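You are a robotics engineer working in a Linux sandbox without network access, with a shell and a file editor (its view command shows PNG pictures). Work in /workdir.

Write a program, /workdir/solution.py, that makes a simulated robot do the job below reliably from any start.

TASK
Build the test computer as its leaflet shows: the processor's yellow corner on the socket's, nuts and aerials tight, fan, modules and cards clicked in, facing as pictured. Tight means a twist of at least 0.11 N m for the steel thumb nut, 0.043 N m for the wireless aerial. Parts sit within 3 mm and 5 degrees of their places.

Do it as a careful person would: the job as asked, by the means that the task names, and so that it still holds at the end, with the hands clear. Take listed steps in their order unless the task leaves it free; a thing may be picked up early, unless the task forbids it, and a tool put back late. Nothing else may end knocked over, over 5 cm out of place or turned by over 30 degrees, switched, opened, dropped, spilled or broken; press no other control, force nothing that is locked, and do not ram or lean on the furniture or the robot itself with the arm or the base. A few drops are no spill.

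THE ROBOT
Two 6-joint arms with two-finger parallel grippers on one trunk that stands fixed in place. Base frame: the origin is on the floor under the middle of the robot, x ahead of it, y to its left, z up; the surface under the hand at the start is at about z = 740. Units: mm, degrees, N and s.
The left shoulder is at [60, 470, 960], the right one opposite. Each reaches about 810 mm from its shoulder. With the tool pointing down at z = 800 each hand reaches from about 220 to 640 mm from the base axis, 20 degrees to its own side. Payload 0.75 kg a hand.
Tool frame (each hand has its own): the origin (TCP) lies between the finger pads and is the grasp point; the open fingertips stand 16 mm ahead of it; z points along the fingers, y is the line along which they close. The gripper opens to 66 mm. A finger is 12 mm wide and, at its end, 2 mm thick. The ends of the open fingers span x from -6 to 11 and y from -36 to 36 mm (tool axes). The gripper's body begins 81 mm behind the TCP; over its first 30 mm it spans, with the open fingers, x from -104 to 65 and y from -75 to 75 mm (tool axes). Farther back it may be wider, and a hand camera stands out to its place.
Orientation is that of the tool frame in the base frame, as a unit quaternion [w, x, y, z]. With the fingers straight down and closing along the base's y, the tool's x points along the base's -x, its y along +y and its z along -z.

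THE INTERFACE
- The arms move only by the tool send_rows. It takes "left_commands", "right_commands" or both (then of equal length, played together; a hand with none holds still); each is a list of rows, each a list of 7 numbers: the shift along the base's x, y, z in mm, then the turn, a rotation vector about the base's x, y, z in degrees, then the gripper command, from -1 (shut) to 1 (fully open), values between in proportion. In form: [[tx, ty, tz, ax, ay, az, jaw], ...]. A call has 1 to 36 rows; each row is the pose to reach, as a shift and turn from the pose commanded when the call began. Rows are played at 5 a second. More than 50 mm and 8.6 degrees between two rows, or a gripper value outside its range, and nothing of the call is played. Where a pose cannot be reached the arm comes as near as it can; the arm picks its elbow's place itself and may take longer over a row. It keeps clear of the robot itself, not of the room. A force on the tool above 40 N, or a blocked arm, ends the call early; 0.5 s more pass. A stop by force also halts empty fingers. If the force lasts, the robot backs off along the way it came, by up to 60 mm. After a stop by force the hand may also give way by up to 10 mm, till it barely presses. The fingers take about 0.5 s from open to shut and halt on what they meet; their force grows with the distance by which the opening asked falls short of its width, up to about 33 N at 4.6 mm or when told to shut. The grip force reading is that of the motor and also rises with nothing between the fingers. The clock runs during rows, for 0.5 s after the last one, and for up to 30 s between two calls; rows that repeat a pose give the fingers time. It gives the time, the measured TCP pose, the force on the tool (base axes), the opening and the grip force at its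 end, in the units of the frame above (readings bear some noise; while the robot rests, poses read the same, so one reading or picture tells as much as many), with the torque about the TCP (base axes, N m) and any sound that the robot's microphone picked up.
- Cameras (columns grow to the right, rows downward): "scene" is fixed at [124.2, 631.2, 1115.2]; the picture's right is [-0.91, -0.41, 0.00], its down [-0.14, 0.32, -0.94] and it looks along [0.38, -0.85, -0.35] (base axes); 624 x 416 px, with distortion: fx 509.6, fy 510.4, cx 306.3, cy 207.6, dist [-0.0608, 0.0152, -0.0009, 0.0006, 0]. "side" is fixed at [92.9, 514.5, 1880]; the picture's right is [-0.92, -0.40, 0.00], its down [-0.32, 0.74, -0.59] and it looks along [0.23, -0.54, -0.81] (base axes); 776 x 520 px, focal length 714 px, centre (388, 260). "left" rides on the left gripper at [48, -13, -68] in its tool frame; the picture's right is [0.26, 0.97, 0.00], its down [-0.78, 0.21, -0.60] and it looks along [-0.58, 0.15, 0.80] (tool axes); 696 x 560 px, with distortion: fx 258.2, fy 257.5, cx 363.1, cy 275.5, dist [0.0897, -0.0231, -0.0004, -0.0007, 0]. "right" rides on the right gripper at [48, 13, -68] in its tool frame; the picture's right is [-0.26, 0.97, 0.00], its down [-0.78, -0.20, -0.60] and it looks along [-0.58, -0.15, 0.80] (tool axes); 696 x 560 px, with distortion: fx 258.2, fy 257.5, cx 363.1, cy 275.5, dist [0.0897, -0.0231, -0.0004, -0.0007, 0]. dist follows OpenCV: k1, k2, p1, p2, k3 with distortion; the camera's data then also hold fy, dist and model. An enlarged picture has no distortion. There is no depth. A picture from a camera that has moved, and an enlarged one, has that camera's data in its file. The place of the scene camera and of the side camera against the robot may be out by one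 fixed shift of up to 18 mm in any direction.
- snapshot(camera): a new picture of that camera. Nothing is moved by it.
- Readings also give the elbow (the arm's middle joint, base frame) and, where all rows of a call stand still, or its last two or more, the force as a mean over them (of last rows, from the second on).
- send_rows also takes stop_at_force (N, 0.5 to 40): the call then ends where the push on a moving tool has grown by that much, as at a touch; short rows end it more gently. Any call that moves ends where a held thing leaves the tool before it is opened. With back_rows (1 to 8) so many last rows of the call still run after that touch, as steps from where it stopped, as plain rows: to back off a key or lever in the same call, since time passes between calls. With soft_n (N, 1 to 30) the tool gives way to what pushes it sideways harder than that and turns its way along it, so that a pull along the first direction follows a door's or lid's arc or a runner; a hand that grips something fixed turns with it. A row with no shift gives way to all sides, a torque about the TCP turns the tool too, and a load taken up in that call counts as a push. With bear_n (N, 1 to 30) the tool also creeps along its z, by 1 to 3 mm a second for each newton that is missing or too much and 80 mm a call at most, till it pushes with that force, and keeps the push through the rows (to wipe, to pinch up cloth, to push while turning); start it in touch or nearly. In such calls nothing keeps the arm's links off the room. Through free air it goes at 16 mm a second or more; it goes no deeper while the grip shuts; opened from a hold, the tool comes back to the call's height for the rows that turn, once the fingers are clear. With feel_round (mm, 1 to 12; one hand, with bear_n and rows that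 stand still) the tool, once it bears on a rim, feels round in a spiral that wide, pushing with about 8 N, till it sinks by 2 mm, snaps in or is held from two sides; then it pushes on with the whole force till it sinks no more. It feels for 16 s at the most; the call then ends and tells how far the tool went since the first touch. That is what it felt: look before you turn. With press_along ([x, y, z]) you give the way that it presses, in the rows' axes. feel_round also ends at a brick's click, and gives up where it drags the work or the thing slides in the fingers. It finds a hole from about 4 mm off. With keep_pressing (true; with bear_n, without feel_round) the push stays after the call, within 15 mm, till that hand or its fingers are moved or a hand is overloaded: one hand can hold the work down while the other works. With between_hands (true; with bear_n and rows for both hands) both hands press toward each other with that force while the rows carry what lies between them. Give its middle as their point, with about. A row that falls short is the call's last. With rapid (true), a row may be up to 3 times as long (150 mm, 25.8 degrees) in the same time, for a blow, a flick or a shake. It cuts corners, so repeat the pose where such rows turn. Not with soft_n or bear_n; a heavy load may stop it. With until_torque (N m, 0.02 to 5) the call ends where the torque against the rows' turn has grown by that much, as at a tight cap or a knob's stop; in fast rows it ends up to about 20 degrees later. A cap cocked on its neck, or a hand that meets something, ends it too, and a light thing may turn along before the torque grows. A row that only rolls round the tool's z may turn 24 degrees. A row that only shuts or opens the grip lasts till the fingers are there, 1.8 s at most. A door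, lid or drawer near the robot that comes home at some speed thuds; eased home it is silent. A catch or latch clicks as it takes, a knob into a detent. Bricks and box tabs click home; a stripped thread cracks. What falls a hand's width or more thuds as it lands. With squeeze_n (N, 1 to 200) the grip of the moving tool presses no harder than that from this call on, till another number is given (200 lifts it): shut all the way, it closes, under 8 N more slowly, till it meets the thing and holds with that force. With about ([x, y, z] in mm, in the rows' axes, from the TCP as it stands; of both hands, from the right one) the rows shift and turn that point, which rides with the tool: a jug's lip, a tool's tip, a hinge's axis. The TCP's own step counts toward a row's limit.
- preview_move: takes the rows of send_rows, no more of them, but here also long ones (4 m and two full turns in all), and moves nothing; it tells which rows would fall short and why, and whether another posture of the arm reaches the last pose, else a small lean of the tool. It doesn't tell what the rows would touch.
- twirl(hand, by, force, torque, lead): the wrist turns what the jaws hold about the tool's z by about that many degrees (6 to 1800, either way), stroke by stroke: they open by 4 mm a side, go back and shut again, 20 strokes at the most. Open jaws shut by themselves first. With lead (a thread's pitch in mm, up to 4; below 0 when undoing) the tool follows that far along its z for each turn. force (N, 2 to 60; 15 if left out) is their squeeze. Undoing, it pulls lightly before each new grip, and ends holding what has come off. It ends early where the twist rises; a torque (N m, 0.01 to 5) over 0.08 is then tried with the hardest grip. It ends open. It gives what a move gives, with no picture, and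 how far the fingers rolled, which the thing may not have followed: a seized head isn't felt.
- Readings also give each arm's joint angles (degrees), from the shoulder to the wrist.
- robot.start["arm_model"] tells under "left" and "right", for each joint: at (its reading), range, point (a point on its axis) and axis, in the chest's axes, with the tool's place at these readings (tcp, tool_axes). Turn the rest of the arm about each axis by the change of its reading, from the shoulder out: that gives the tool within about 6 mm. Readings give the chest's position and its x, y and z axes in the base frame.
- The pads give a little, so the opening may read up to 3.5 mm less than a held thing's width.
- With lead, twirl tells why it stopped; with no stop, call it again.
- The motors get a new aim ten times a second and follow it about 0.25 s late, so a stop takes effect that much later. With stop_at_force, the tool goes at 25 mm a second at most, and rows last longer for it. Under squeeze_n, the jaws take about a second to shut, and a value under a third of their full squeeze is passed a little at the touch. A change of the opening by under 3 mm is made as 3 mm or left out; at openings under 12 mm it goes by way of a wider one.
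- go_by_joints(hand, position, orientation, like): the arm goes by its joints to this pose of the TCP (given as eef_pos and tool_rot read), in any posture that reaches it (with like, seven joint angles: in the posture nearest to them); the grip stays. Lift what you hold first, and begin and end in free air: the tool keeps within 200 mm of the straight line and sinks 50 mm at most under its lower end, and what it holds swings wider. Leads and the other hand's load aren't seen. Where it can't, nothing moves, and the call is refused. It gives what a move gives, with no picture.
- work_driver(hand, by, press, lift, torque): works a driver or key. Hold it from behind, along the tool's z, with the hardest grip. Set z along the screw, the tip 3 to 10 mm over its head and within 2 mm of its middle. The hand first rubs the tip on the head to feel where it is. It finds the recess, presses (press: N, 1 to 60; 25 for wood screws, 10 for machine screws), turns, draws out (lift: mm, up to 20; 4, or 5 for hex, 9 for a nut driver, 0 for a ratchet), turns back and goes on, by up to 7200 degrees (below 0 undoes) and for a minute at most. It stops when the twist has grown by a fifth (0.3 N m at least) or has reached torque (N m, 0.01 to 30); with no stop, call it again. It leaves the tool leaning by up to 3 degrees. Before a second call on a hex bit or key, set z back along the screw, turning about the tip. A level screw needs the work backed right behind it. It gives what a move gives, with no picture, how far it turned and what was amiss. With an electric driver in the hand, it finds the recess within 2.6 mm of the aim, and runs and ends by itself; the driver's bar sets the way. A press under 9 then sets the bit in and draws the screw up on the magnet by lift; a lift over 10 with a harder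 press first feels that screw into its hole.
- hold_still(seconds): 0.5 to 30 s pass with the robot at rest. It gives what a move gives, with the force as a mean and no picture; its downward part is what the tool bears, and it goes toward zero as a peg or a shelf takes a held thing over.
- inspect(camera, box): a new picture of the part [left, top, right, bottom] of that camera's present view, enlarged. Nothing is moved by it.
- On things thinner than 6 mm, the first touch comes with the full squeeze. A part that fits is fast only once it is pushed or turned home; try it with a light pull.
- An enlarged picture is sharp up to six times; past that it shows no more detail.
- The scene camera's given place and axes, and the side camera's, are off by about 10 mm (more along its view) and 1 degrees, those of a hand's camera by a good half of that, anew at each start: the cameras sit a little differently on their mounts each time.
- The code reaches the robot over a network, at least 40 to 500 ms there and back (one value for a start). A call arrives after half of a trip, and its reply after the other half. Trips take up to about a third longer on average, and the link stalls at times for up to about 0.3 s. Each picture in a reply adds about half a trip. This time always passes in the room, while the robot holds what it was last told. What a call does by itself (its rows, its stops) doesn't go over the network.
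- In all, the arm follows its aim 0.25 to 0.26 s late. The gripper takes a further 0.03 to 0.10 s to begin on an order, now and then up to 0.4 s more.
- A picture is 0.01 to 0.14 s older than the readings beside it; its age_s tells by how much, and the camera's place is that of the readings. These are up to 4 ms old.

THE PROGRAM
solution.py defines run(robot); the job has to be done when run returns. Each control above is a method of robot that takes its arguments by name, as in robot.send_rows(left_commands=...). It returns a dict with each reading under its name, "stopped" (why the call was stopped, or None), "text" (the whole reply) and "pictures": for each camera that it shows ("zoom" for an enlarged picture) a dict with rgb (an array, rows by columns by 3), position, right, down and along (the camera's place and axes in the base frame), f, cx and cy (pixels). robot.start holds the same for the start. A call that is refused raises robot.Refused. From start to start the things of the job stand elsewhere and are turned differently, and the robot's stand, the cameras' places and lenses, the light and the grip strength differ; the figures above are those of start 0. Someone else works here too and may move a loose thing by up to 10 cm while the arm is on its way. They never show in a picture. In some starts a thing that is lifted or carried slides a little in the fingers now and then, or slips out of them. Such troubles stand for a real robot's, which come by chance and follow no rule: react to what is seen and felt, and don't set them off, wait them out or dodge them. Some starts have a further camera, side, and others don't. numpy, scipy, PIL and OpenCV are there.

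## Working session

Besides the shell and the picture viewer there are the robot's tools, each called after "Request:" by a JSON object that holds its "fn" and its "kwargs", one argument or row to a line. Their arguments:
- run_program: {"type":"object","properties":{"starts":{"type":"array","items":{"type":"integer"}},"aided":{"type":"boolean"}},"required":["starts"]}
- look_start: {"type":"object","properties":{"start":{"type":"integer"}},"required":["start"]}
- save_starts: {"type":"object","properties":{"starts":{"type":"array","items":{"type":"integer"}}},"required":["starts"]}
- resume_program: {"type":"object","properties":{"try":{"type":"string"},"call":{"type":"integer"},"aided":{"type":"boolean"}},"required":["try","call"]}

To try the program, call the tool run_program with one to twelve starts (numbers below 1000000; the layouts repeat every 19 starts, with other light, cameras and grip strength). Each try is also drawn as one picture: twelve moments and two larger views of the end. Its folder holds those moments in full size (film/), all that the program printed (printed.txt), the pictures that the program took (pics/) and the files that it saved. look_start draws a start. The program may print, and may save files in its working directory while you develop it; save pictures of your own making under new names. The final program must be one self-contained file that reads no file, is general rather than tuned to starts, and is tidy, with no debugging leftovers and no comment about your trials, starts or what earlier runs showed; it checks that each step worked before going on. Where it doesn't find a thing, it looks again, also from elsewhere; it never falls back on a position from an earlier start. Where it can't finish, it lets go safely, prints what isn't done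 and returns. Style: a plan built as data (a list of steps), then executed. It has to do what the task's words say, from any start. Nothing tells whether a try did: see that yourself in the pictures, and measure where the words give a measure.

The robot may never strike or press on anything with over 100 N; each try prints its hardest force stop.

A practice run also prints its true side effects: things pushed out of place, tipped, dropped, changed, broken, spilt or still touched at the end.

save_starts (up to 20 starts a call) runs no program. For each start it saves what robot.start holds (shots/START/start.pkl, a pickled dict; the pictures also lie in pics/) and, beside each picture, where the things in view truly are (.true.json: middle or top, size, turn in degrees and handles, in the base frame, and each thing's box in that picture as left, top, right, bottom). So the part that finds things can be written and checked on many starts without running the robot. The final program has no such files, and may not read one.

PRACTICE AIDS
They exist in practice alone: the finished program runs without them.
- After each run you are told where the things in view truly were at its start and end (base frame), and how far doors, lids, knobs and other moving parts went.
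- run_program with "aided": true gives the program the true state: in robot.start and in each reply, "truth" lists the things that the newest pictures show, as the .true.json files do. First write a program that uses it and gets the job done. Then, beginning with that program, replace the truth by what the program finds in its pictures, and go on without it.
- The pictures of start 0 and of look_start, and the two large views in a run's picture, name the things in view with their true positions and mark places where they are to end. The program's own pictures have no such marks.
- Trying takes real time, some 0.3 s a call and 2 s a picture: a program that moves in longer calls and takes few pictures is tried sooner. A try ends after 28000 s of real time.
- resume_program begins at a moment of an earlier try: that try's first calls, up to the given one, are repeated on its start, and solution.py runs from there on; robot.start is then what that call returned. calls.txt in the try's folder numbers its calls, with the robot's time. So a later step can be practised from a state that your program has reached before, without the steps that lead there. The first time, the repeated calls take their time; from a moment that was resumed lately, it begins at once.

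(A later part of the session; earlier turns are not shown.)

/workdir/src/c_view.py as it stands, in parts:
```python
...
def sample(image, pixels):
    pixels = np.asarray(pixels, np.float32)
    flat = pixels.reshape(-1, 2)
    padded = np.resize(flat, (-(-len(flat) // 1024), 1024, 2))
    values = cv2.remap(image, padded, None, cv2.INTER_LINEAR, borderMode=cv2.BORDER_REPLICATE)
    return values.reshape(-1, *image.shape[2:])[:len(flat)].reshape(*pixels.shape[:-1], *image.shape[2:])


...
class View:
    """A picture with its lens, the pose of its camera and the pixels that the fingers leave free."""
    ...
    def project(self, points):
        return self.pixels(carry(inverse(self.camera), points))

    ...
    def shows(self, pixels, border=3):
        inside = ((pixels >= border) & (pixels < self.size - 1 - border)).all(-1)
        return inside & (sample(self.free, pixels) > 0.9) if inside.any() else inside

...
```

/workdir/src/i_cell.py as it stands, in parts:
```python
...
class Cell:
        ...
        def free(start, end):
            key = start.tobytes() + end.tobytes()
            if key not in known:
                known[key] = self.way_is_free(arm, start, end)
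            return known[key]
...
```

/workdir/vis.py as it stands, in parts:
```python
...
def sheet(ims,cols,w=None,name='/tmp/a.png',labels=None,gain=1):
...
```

Request:
{"fn": "run_program", "kwargs": {
  "starts": [4,5,7,10,11,13,15,19]
}}

```text
start 4: the program ran to its end; ended at 125 s after 60 calls; force stops 0; side effects: none; picture: runs/017_start4/film.png
truly, at the start (base frame, mm): processor middle [320.0, 180.0, 765.0], turned -90.0 degrees; copper heat sink middle [426.0, 359.0, 761.0], turned 73.0 degrees; steel thumb nut middle [238.0, 145.0, 747.0], turned -95.0 degrees; steel thumb nut middle [564.0, 230.0, 759.0], turned 84.0 degrees; cooler fan middle [400.0, 180.0, 759.0], turned -90.0 degrees; red memory stick middle [495.0, -205.0, 773.0], turned -90.0 degrees; red memory stick middle [495.0, -232.0, 761.0], turned 90.0 degrees; yellow power module middle [541.0, -377.0, 756.0], turned -90.0 degrees; orange drive module middle [450.0, -315.0, 778.0], turned -90.0 degrees; graphics card middle [569.0, -261.0, 770.0], turned -166.0 degrees; blue sound card middle [315.0, -272.0, 780.0], turned -90.0 degrees; wireless aerial middle [540.0, 300.0, 803.0], turned -90.0 degrees; wireless aerial middle [485.0, 245.0, 803.0], turned -90.0 degrees; test bench mainboard middle [440.0, -20.0, 774.0], turned -90.0 degrees; computer parts board middle [425.0, -20.0, 751.0], turned -90.0 degrees; test computer leaflet middle [710.0, 8.0, 873.0], turned -91.0 degrees
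truly, at the end (base frame, mm): processor middle [320.0, 180.0, 765.0], turned -90.0 degrees; copper heat sink middle [426.0, 359.0, 761.0], turned 73.0 degrees; steel thumb nut middle [238.0, 145.0, 747.0], turned -95.0 degrees; steel thumb nut middle [564.0, 230.0, 759.0], turned 84.0 degrees; cooler fan middle [400.0, 180.0, 759.0], turned -90.0 degrees; red memory stick middle [495.0, -205.0, 773.0], turned -90.0 degrees; red memory stick middle [495.0, -232.0, 761.0], turned 90.0 degrees; yellow power module middle [541.0, -377.0, 756.0], turned -90.0 degrees; orange drive module middle [450.0, -315.0, 778.0], turned -90.0 degrees; graphics card middle [569.0, -261.0, 770.0], turned -166.0 degrees; blue sound card middle [315.0, -272.0, 780.0], turned -90.0 degrees; wireless aerial middle [540.0, 300.0, 803.0], turned -90.0 degrees; wireless aerial middle [485.0, 245.0, 803.0], turned -90.0 degrees
26 19 4

start 5: the program ran to its end; ended at 133 s after 60 calls; force stops 0; side effects: none; picture: runs/017_start5/film.png
truly, at the start (base frame, mm): processor middle [320.0, 130.0, 765.0], turned -90.0 degrees; copper heat sink middle [377.0, 319.0, 755.0], turned -86.0 degrees; steel thumb nut middle [324.0, 187.0, 759.0], turned 100.0 degrees; steel thumb nut middle [292.0, -12.0, 759.0], turned -26.0 degrees; cooler fan middle [574.0, 154.0, 759.0], turned 98.0 degrees; red memory stick middle [495.0, -255.0, 773.0], turned -90.0 degrees; red memory stick middle [495.0, -282.0, 762.0], turned 90.0 degrees; yellow power module middle [552.0, -400.0, 760.0], turned -90.0 degrees; orange drive module middle [450.0, -365.0, 778.0], turned -90.0 degrees; graphics card middle [620.0, -310.0, 765.0], turned -11.0 degrees; blue sound card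 middle [315.0, -322.0, 780.0], turned -90.0 degrees; wireless aerial middle [540.0, 250.0, 803.0], turned -90.0 degrees; wireless aerial middle [485.0, 195.0, 803.0], turned -90.0 degrees; test bench mainboard middle [440.0, -70.0, 774.0], turned -90.0 degrees; computer parts board middle [425.0, -70.0, 751.0], turned -90.0 degrees; test computer leaflet middle [746.0, -70.0, 873.0], turned -87.0 degrees
truly, at the end (base frame, mm): processor middle [320.0, 130.0, 765.0], turned -90.0 degrees; copper heat sink middle [377.0, 319.0, 755.0], turned -86.0 degrees; steel thumb nut middle [324.0, 187.0, 759.0], turned 100.0 degrees; steel thumb nut middle [292.0, -12.0, 759.0], turned -26.0 degrees; cooler fan middle [574.0, 154.0, 759.0], turned 98.0 degrees; red memory stick middle [495.0, -255.0, 773.0], turned -90.0 degrees; red memory stick middle [495.0, -282.0, 762.0], turned 90.0 degrees; yellow power module middle [552.0, -400.0, 760.0], turned -90.0 degrees; orange drive module middle [450.0, -365.0, 778.0], turned -90.0 degrees; graphics card middle [620.0, -310.0, 765.0], turned -11.0 degrees; blue sound card middle [315.0, -322.0, 780.0], turned -90.0 degrees; wireless aerial middle [540.0, 250.0, 803.0], turned -90.0 degrees; wireless aerial middle [485.0, 195.0, 803.0], turned -90.0 degrees
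26 18 4

start 7: the program ran to its end; ended at 113 s after 60 calls; force stops 0; side effects: none; picture: runs/017_start7/film.png
truly, at the start (base frame, mm): processor middle [370.0, 130.0, 765.0], turned -90.0 degrees; copper heat sink middle [365.0, 247.0, 767.0], turned -90.0 degrees; steel thumb nut middle [637.0, 60.0, 747.0], turned 91.0 degrees; steel thumb nut middle [314.0, 101.0, 752.0], turned -180.0 degrees; cooler fan middle [304.0, -90.0, 754.0], turned -176.0 degrees; red memory stick middle [545.0, -255.0, 773.0], turned -90.0 degrees; red memory stick middle [545.0, -300.0, 773.0], turned -90.0 degrees; yellow power module middle [667.0, -346.0, 747.0], turned -11.0 degrees; orange drive module middle [500.0, -365.0, 778.0], turned -90.0 degrees; graphics card middle [425.0, -322.0, 787.0], turned -90.0 degrees; blue sound card middle [365.0, -322.0, 780.0], turned -90.0 degrees; wireless aerial middle [590.0, 250.0, 803.0], turned -90.0 degrees; wireless aerial middle [535.0, 195.0, 803.0], turned -90.0 degrees; test bench mainboard middle [490.0, -70.0, 774.0], turned -90.0 degrees; computer parts board middle [475.0, -70.0, 751.0], turned -90.0 degrees
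truly, at the end (base frame, mm): processor middle [370.0, 130.0, 765.0], turned -90.0 degrees; copper heat sink middle [365.0, 247.0, 767.0], turned -90.0 degrees; steel thumb nut middle [637.0, 60.0, 747.0], turned 91.0 degrees; steel thumb nut middle [314.0, 101.0, 752.0], turned -180.0 degrees; cooler fan middle [304.0, -90.0, 754.0], turned -176.0 degrees; red memory stick middle [545.0, -255.0, 773.0], turned -90.0 degrees; red memory stick middle [545.0, -300.0, 773.0], turned -90.0 degrees; yellow power module middle [667.0, -346.0, 747.0], turned -11.0 degrees; orange drive module middle [500.0, -365.0, 778.0], turned -90.0 degrees; graphics card middle [425.0, -322.0, 787.0], turned -90.0 degrees; blue sound card middle [365.0, -322.0, 780.0], turned -90.0 degrees; wireless aerial middle [590.0, 250.0, 803.0], turned -90.0 degrees; wireless aerial middle [535.0, 195.0, 803.0], turned -90.0 degrees
26 16 4

start 10: the program ran to its end; ended at 111 s after 60 calls; force stops 0; side effects: none; picture: runs/017_start10/film.png
truly, at the start (base frame, mm): processor middle [370.0, 230.0, 765.0], turned -90.0 degrees; copper heat sink middle [391.0, 423.0, 761.0], turned 128.0 degrees; steel thumb nut middle [503.0, 244.0, 759.0], turned -89.0 degrees; steel thumb nut middle [647.0, 181.0, 748.0], turned 171.0 degrees; cooler fan middle [379.0, 312.0, 759.0], turned 106.0 degrees; red memory stick middle [545.0, -155.0, 773.0], turned -90.0 degrees; red memory stick middle [545.0, -200.0, 773.0], turned -90.0 degrees; yellow power module middle [306.0, -254.0, 754.0], turned -180.0 degrees; orange drive module middle [500.0, -265.0, 778.0], turned -90.0 degrees; graphics card middle [425.0, -222.0, 787.0], turned -90.0 degrees; blue sound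 card middle [365.0, -222.0, 780.0], turned -90.0 degrees; wireless aerial middle [590.0, 350.0, 803.0], turned -90.0 degrees; wireless aerial middle [535.0, 295.0, 803.0], turned -90.0 degrees; computer parts board middle [475.0, 30.0, 751.0], turned -90.0 degrees; test bench mainboard middle [490.0, 30.0, 774.0], turned -90.0 degrees
truly, at the end (base frame, mm): processor middle [370.0, 230.0, 765.0], turned -90.0 degrees; copper heat sink middle [391.0, 423.0, 761.0], turned 128.0 degrees; steel thumb nut middle [503.0, 244.0, 759.0], turned -89.0 degrees; steel thumb nut middle [647.0, 181.0, 748.0], turned 171.0 degrees; cooler fan middle [379.0, 312.0, 759.0], turned 106.0 degrees; red memory stick middle [545.0, -155.0, 773.0], turned -90.0 degrees; red memory stick middle [545.0, -200.0, 773.0], turned -90.0 degrees; yellow power module middle [306.0, -254.0, 754.0], turned -180.0 degrees; orange drive module middle [500.0, -265.0, 778.0], turned -90.0 degrees; graphics card middle [425.0, -222.0, 787.0], turned -90.0 degrees; blue sound card middle [365.0, -222.0, 780.0], turned -90.0 degrees; wireless aerial middle [590.0, 350.0, 803.0], turned -90.0 degrees; wireless aerial middle [535.0, 295.0, 803.0], turned -90.0 degrees
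26 18 4

start 11: the program ran to its end; ended at 115 s after 60 calls; force stops 0; side effects: none; picture: runs/017_start11/film.png
truly, at the start (base frame, mm): processor middle [370.0, 130.0, 765.0], turned -90.0 degrees; copper heat sink middle [515.0, 130.0, 767.0], turned -93.0 degrees; steel thumb nut middle [587.0, 288.0, 748.0], turned -154.0 degrees; steel thumb nut middle [309.0, 199.0, 748.0], turned -167.0 degrees; cooler fan middle [502.0, 306.0, 754.0], turned 28.0 degrees; red memory stick middle [545.0, -255.0, 773.0], turned -90.0 degrees; red memory stick middle [545.0, -300.0, 773.0], turned -90.0 degrees; yellow power module middle [307.0, -362.0, 754.0], turned -180.0 degrees; orange drive module middle [500.0, -365.0, 778.0], turned -90.0 degrees; graphics card middle [662.0, -328.0, 778.0], turned -7.0 degrees; blue sound card middle [365.0, -322.0, 780.0], turned -90.0 degrees; wireless aerial middle [590.0, 250.0, 803.0], turned -90.0 degrees; wireless aerial middle [535.0, 195.0, 803.0], turned -90.0 degrees; test bench mainboard middle [490.0, -70.0, 774.0], turned -90.0 degrees; computer parts board middle [475.0, -70.0, 751.0], turned -90.0 degrees
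truly, at the end (base frame, mm): processor middle [370.0, 130.0, 765.0], turned -90.0 degrees; copper heat sink middle [515.0, 130.0, 767.0], turned -93.0 degrees; steel thumb nut middle [587.0, 288.0, 748.0], turned -154.0 degrees; steel thumb nut middle [309.0, 199.0, 748.0], turned -167.0 degrees; cooler fan middle [502.0, 306.0, 754.0], turned 28.0 degrees; red memory stick middle [545.0, -255.0, 773.0], turned -90.0 degrees; red memory stick middle [545.0, -300.0, 773.0], turned -90.0 degrees; yellow power module middle [307.0, -362.0, 754.0], turned -180.0 degrees; orange drive module middle [500.0, -365.0, 778.0], turned -90.0 degrees; graphics card middle [662.0, -328.0, 778.0], turned -7.0 degrees; blue sound card middle [365.0, -322.0, 780.0], turned -90.0 degrees; wireless aerial middle [590.0, 250.0, 803.0], turned -90.0 degrees; wireless aerial middle [535.0, 195.0, 803.0], turned -90.0 degrees
26 16 4

start 13: the program ran to its end; ended at 125 s after 62 calls; force stops 0; side effects: none; picture: runs/017_start13/film.png
truly, at the start (base frame, mm): processor middle [420.0, 130.0, 765.0], turned -90.0 degrees; copper heat sink middle [423.0, 282.0, 766.0], turned 155.0 degrees; steel thumb nut middle [623.0, 170.0, 760.0], turned 177.0 degrees; steel thumb nut middle [652.0, 333.0, 748.0], turned 85.0 degrees; cooler fan middle [354.0, 6.0, 755.0], turned -100.0 degrees; red memory stick middle [595.0, -255.0, 773.0], turned -90.0 degrees; red memory stick middle [595.0, -300.0, 773.0], turned -90.0 degrees; yellow power module middle [387.0, -386.0, 759.0], turned -174.0 degrees; orange drive module middle [550.0, -365.0, 778.0], turned -90.0 degrees; graphics card middle [475.0, -322.0, 787.0], turned -90.0 degrees; blue sound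 card middle [415.0, -322.0, 780.0], turned -90.0 degrees; wireless aerial middle [640.0, 250.0, 803.0], turned -90.0 degrees; wireless aerial middle [585.0, 195.0, 803.0], turned -90.0 degrees; test bench mainboard middle [540.0, -70.0, 774.0], turned -90.0 degrees; computer parts board middle [525.0, -70.0, 751.0], turned -90.0 degrees
truly, at the end (base frame, mm): processor middle [420.0, 130.0, 765.0], turned -90.0 degrees; copper heat sink middle [423.0, 282.0, 766.0], turned 155.0 degrees; steel thumb nut middle [623.0, 170.0, 760.0], turned 177.0 degrees; steel thumb nut middle [652.0, 333.0, 748.0], turned 85.0 degrees; cooler fan middle [354.0, 6.0, 755.0], turned -100.0 degrees; red memory stick middle [595.0, -255.0, 773.0], turned -90.0 degrees; red memory stick middle [595.0, -300.0, 773.0], turned -90.0 degrees; yellow power module middle [387.0, -386.0, 759.0], turned -174.0 degrees; orange drive module middle [550.0, -365.0, 778.0], turned -90.0 degrees; graphics card middle [475.0, -322.0, 787.0], turned -90.0 degrees; blue sound card middle [415.0, -322.0, 780.0], turned -90.0 degrees; wireless aerial middle [640.0, 250.0, 803.0], turned -90.0 degrees; wireless aerial middle [585.0, 195.0, 803.0], turned -90.0 degrees
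26 17 7

start 15: the program ran to its end; ended at 131 s after 60 calls; force stops 0; side effects: none; picture: runs/017_start15/film.png
truly, at the start (base frame, mm): processor middle [320.0, 180.0, 765.0], turned -90.0 degrees; copper heat sink middle [365.0, 275.0, 767.0], turned -90.0 degrees; steel thumb nut middle [322.0, 337.0, 748.0], turned -21.0 degrees; steel thumb nut middle [608.0, 271.0, 748.0], turned -151.0 degrees; cooler fan middle [542.0, 370.0, 747.0], turned -72.0 degrees; red memory stick middle [495.0, -205.0, 773.0], turned -90.0 degrees; red memory stick middle [496.0, -250.0, 773.0], turned -90.0 degrees; yellow power module middle [581.0, -360.0, 757.0], turned 0.0 degrees; orange drive module middle [486.0, -290.0, 756.0], turned 178.0 degrees; graphics card middle [402.0, -271.0, 770.0], turned -70.0 degrees; blue sound card middle [315.0, -272.0, 780.0], turned -90.0 degrees; wireless aerial middle [540.0, 300.0, 803.0], turned -90.0 degrees; wireless aerial middle [485.0, 245.0, 803.0], turned -90.0 degrees; test bench mainboard middle [440.0, -20.0, 774.0], turned -90.0 degrees; computer parts board middle [425.0, -20.0, 751.0], turned -90.0 degrees
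truly, at the end (base frame, mm): processor middle [320.0, 180.0, 765.0], turned -90.0 degrees; copper heat sink middle [365.0, 275.0, 767.0], turned -90.0 degrees; steel thumb nut middle [322.0, 337.0, 748.0], turned -21.0 degrees; steel thumb nut middle [608.0, 271.0, 748.0], turned -151.0 degrees; cooler fan middle [542.0, 370.0, 747.0], turned -72.0 degrees; red memory stick middle [495.0, -205.0, 773.0], turned -90.0 degrees; red memory stick middle [496.0, -250.0, 773.0], turned -90.0 degrees; yellow power module middle [581.0, -360.0, 757.0], turned 0.0 degrees; orange drive module middle [486.0, -290.0, 756.0], turned 178.0 degrees; graphics card middle [402.0, -271.0, 770.0], turned -70.0 degrees; blue sound card middle [315.0, -272.0, 780.0], turned -90.0 degrees; wireless aerial middle [540.0, 300.0, 803.0], turned -90.0 degrees; wireless aerial middle [485.0, 245.0, 803.0], turned -90.0 degrees
26 21 4

start 19: the program ran to its end; ended at 111 s after 60 calls; force stops 0; side effects: none; picture: runs/017_start19/film.png
truly, at the start (base frame, mm): processor middle [320.0, 80.0, 765.0], turned -90.0 degrees; copper heat sink middle [299.0, 169.0, 767.0], turned -71.0 degrees; steel thumb nut middle [542.0, 106.0, 759.0], turned -170.0 degrees; steel thumb nut middle [590.0, -116.0, 748.0], turned -131.0 degrees; cooler fan middle [400.0, 80.0, 759.0], turned -90.0 degrees; red memory stick middle [495.0, -305.0, 773.0], turned -90.0 degrees; red memory stick middle [495.0, -350.0, 773.0], turned -90.0 degrees; yellow power module middle [528.0, -475.0, 756.0], turned -90.0 degrees; orange drive module middle [450.0, -415.0, 778.0], turned -90.0 degrees; graphics card middle [334.0, -472.0, 760.0], turned 162.0 degrees; blue sound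 card middle [315.0, -372.0, 780.0], turned -90.0 degrees; wireless aerial middle [540.0, 200.0, 803.0], turned -90.0 degrees; wireless aerial middle [485.0, 145.0, 803.0], turned -90.0 degrees; test bench mainboard middle [440.0, -120.0, 774.0], turned -90.0 degrees; computer parts board middle [425.0, -120.0, 751.0], turned -90.0 degrees; test computer leaflet middle [751.0, -116.0, 873.0], turned -99.0 degrees
truly, at the end (base frame, mm): processor middle [320.0, 80.0, 765.0], turned -90.0 degrees; copper heat sink middle [299.0, 169.0, 767.0], turned -71.0 degrees; steel thumb nut middle [542.0, 106.0, 759.0], turned -170.0 degrees; steel thumb nut middle [590.0, -116.0, 748.0], turned -131.0 degrees; cooler fan middle [400.0, 80.0, 759.0], turned -90.0 degrees; red memory stick middle [495.0, -305.0, 773.0], turned -90.0 degrees; red memory stick middle [495.0, -350.0, 773.0], turned -90.0 degrees; yellow power module middle [528.0, -475.0, 756.0], turned -90.0 degrees; orange drive module middle [450.0, -415.0, 778.0], turned -90.0 degrees; graphics card middle [334.0, -472.0, 760.0], turned 162.0 degrees; blue sound card middle [315.0, -372.0, 780.0], turned -90.0 degrees; wireless aerial middle [540.0, 200.0, 803.0], turned -90.0 degrees; wireless aerial middle [485.0, 145.0, 803.0], turned -90.0 degrees
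26 18 4
```

```bash
ls /workdir/runs/017_start4
```

```text
calls.txt
film
film.png
pics
printed.txt
solution.py
survey.pkl
```

```bash
cd /workdir; cat >> dev.py <<'E'
import glob
def survey(s):
    f=glob.glob(f'/workdir/runs/01[78]_start{s}/survey.pkl')[0];d=pickle.load(open(f,'rb'));out=[]
    for x in d['views']:
        v=View(x['picture'],x['camera']);v.free=np.unpackbits(x['free']).reshape(v.free.shape).astype(np.float32);v.side=x['side'];v.anchored=x['anchored'];out.append(v)
    return out
def mosaic(vs,z=12,s=1.,x=(-260,260),y=(-480,480)):
    X,Y=np.meshgrid(x[1]-np.arange(int((x[1]-x[0])*s))/s,y[1]-np.arange(int((y[1]-y[0])*s))/s,indexing='ij');P=np.stack([X,Y,np.full_like(X,z)],-1)
    best=np.zeros(X.shape);im=np.zeros(X.shape+(3,),np.uint8)
    for v in vs:
        u=v.project(P);d=v.camera[:3,3]-P;w=v.shows(u)*d[...,2]**2/(d**2).sum(-1)**1.5;m=w>best;im[m]=sample(v.rgb,u[m]) if m.any() else 0;best=np.maximum(best,w)
    return im
SS=[4,5,7,10,11,13,15,19]
E
cat > /tmp/f.py <<'E'
from dev import *
ims=[]
for s in SS:
    vs=survey(s);ims.append(mosaic(vs,s=.8))
    for side in ('left','right'):
        o=[]
        for v in vs:
            if v.side!=side: continue
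            P=np.array([(x,y,12) for x in range(-150,130,10) for y in range(-330,330,10) if abs(y)>160 or x<-130]);u=v.project(P);c=sample(v.smooth,u[v.shows(u)]);c=c[c[:,2]>c[:,0]*1.1]
            m=np.median(c,0);o.append([np.log(m[0]/m[1]),np.log(m[2]/m[1]),np.log(m[1])])
        print(s,side,np.mean(o,0),np.std(o,0))
sheet(ims[:6],2)
E
./py /tmp/f.py
```

```text
4 left [-0.23  0.12  4.74] [0.01 0.01 0.06]
4 right [-0.28  0.15  4.65] [0.01 0.01 0.12]
5 left [-0.34  0.23  4.79] [0.01 0.01 0.07]Traceback (most recent call last):
  File "/tmp/f.py", line 9, in <module>
    P=np.array([(x,y,12) for x in range(-150,130,10) for y in range(-330,330,10) if abs(y)>160 or x<-130]);u=v.project(P);c=sample(v.smooth,u[v.shows(u)]);c=c[c[:,2]>c[:,0]*1.1]
                                                                                                                            ~~~~~~^^^^^^^^^^^^^^^^^^^^^^^^
  File "/workdir/src/c_view.py", line 10, in sample
    values = cv2.remap(image, padded, None, cv2.INTER_LINEAR, borderMode=cv2.BORDER_REPLICATE)
cv2.error: OpenCV(4.12.0) /io/opencv/modules/imgproc/src/imgwarp.cpp:1703: error: (-215:Assertion failed) !_map1.empty() in function 'remap'
```

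View /tmp/a.png

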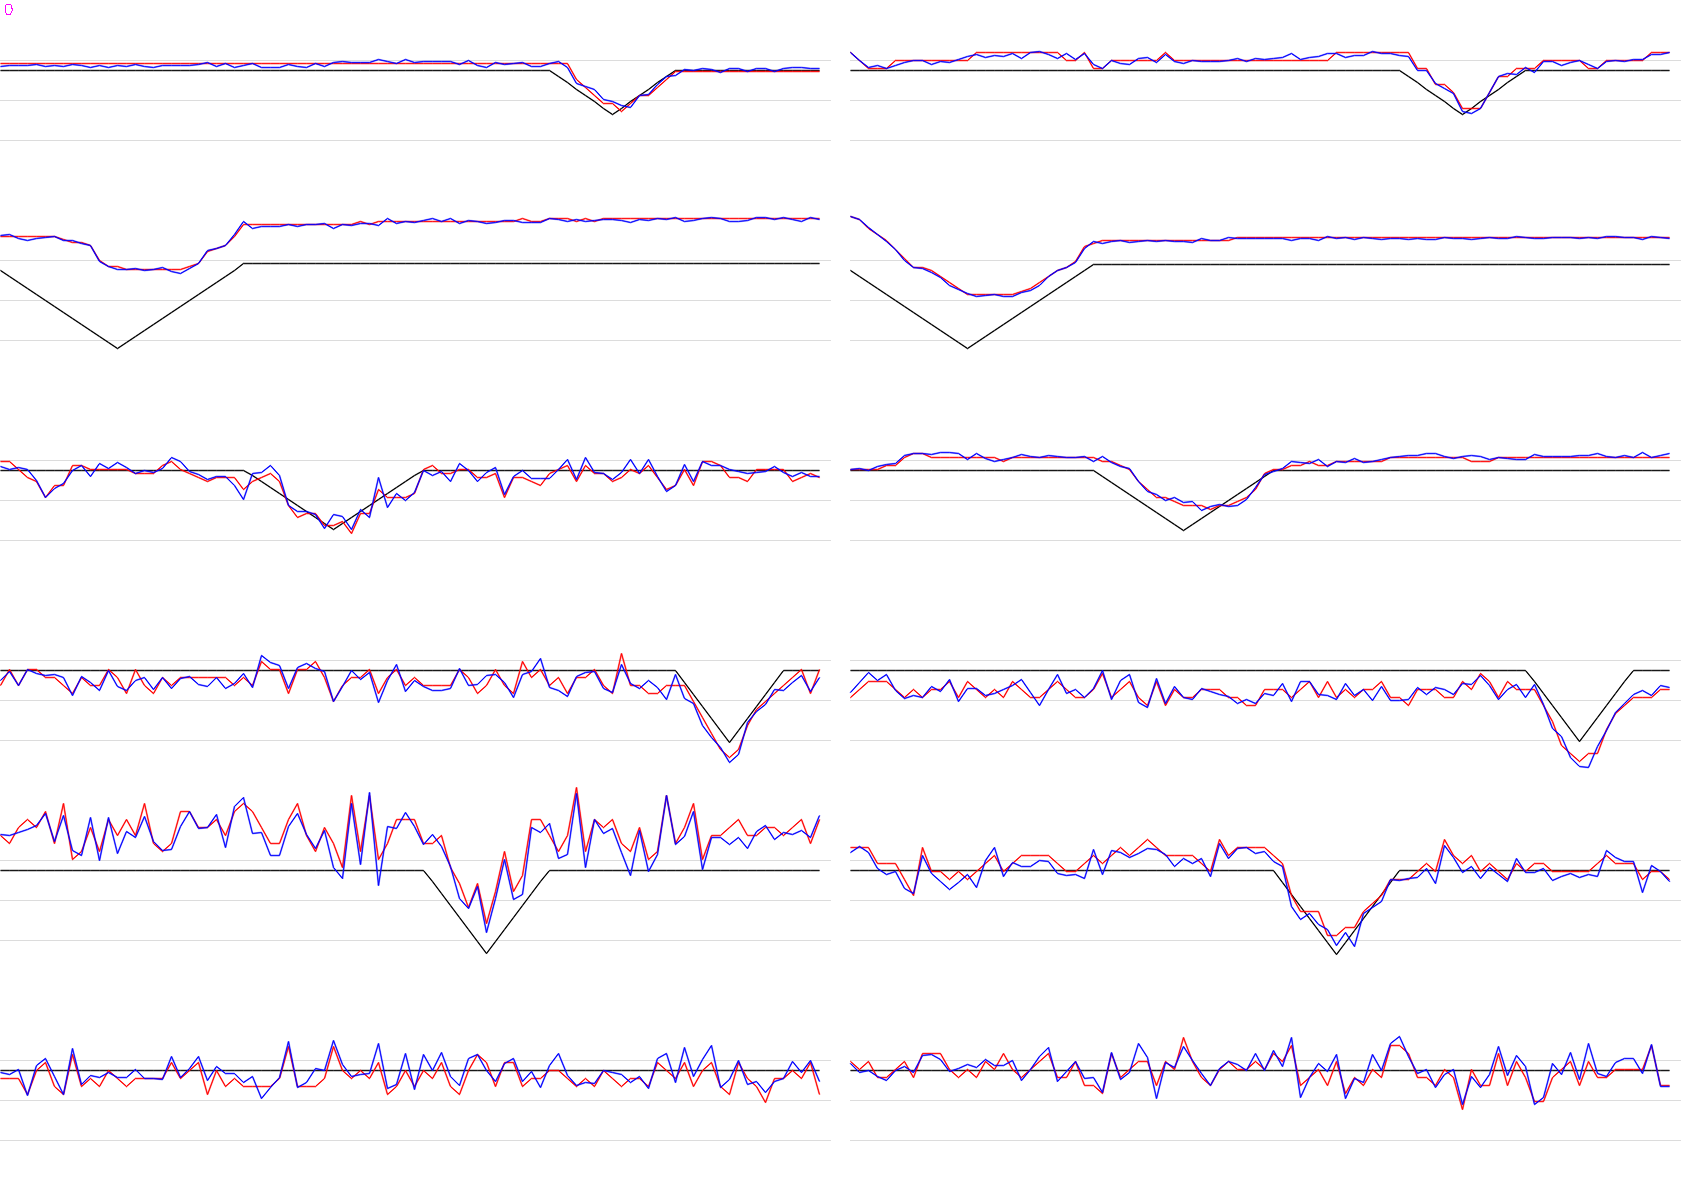

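```bash
cd /workdir; sed -i 's/padded = np.resize(flat, (-(-len(flat) \/\/ 1024), 1024, 2))/padded = np.resize(flat, (len(flat) \/\/ 256 + 1, 256, 2))/' src/c_view.py; sed -i 's/^            m=np.median(c,0);/            if len(c)<50: continue\n            m=np.median(c,0);/' /tmp/f.py; ./py /tmp/f.py
```

```text
4 left [-0.23  0.12  4.73] [0.01 0.01 0.06]
4 right [-0.28  0.15  4.67] [0.01 0.   0.11]
5 left [-0.34  0.23  4.78] [0.01 0.01 0.06]
5 right [-0.28  0.21  4.66] [0.01 0.01 0.09]
7 left [-0.29  0.14  4.66] [0.01 0.01 0.1 ]
7 right [-0.26  0.14  4.68] [0.05 0.01 0.19]
10 left [-0.3   0.17  4.85] [0.01 0.01 0.14]
10 right [-0.32  0.18  4.74] [0.02 0.02 0.15]
11 left [-0.34  0.26  4.88] [0.01 0.01 0.06]
11 right [-0.3   0.26  4.81] [0.02 0.01 0.16]
13 left [-0.28  0.22  4.65] [0.02 0.01 0.19]
13 right [-0.34  0.26  4.53] [0.02 0.01 0.16]
15 left [-0.35  0.25  4.73] [0.02 0.01 0.15]
15 right [-0.34  0.25  4.78] [0.01 0.01 0.12]
19 left [-0.35  0.23  4.72] [0.01 0.01 0.09]
19 right [-0.29  0.18  4.83] [0.01 0.01 0.11]
```

```bash
cd /workdir && ls && wc -l src/*.py && cat solution.py && cat py
```

```text
__pycache__
armfit.py
armlib.py
data
dev.py
fb2.py
fb3.py
fb4.py
fingfit.py
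fingfit2.py
fitboard.py
kin.py
mapspecks.py
pics
py
remap.py
runs
sfm.py
sfm2.py
shots
solution.py
src
start0
truths.py
vis.py
   81 src/a_geom.py
  146 src/b_shape.py
  137 src/c_view.py
   26 src/d_fit.py
   44 src/e_board.py
   70 src/f_hand.py
  106 src/g_sight.py
  158 src/h_arm.py
  260 src/i_cell.py
  113 src/j_survey.py
 1141 total
import sys,pickle,time;sys.path[:0]=['/workdir/src','/workdir']
from j_survey import *
def run(robot):
    cell=Cell(robot);vs=look_round(cell)
    pickle.dump(dict(views=[dict(picture=v.picture,camera=v.camera,free=np.packbits(v.free>.5),side=v.arm.side,anchored=v.anchored,read=v.read) for v in vs],
      arms=[{k:getattr(a,k) for k in ('eye','errors','rough_base','sightings')} for a in cell.arms]),open('survey.pkl','wb'))
    print(len(vs),sum(v.anchored for v in vs),round(time.process_time()))
#!/bin/bash
cd /workdir; export OMP_NUM_THREADS=1 OPENBLAS_NUM_THREADS=1 PYTHONPATH=/workdir:/workdir/src:$PYTHONPATH; exec python3 "$@"
```

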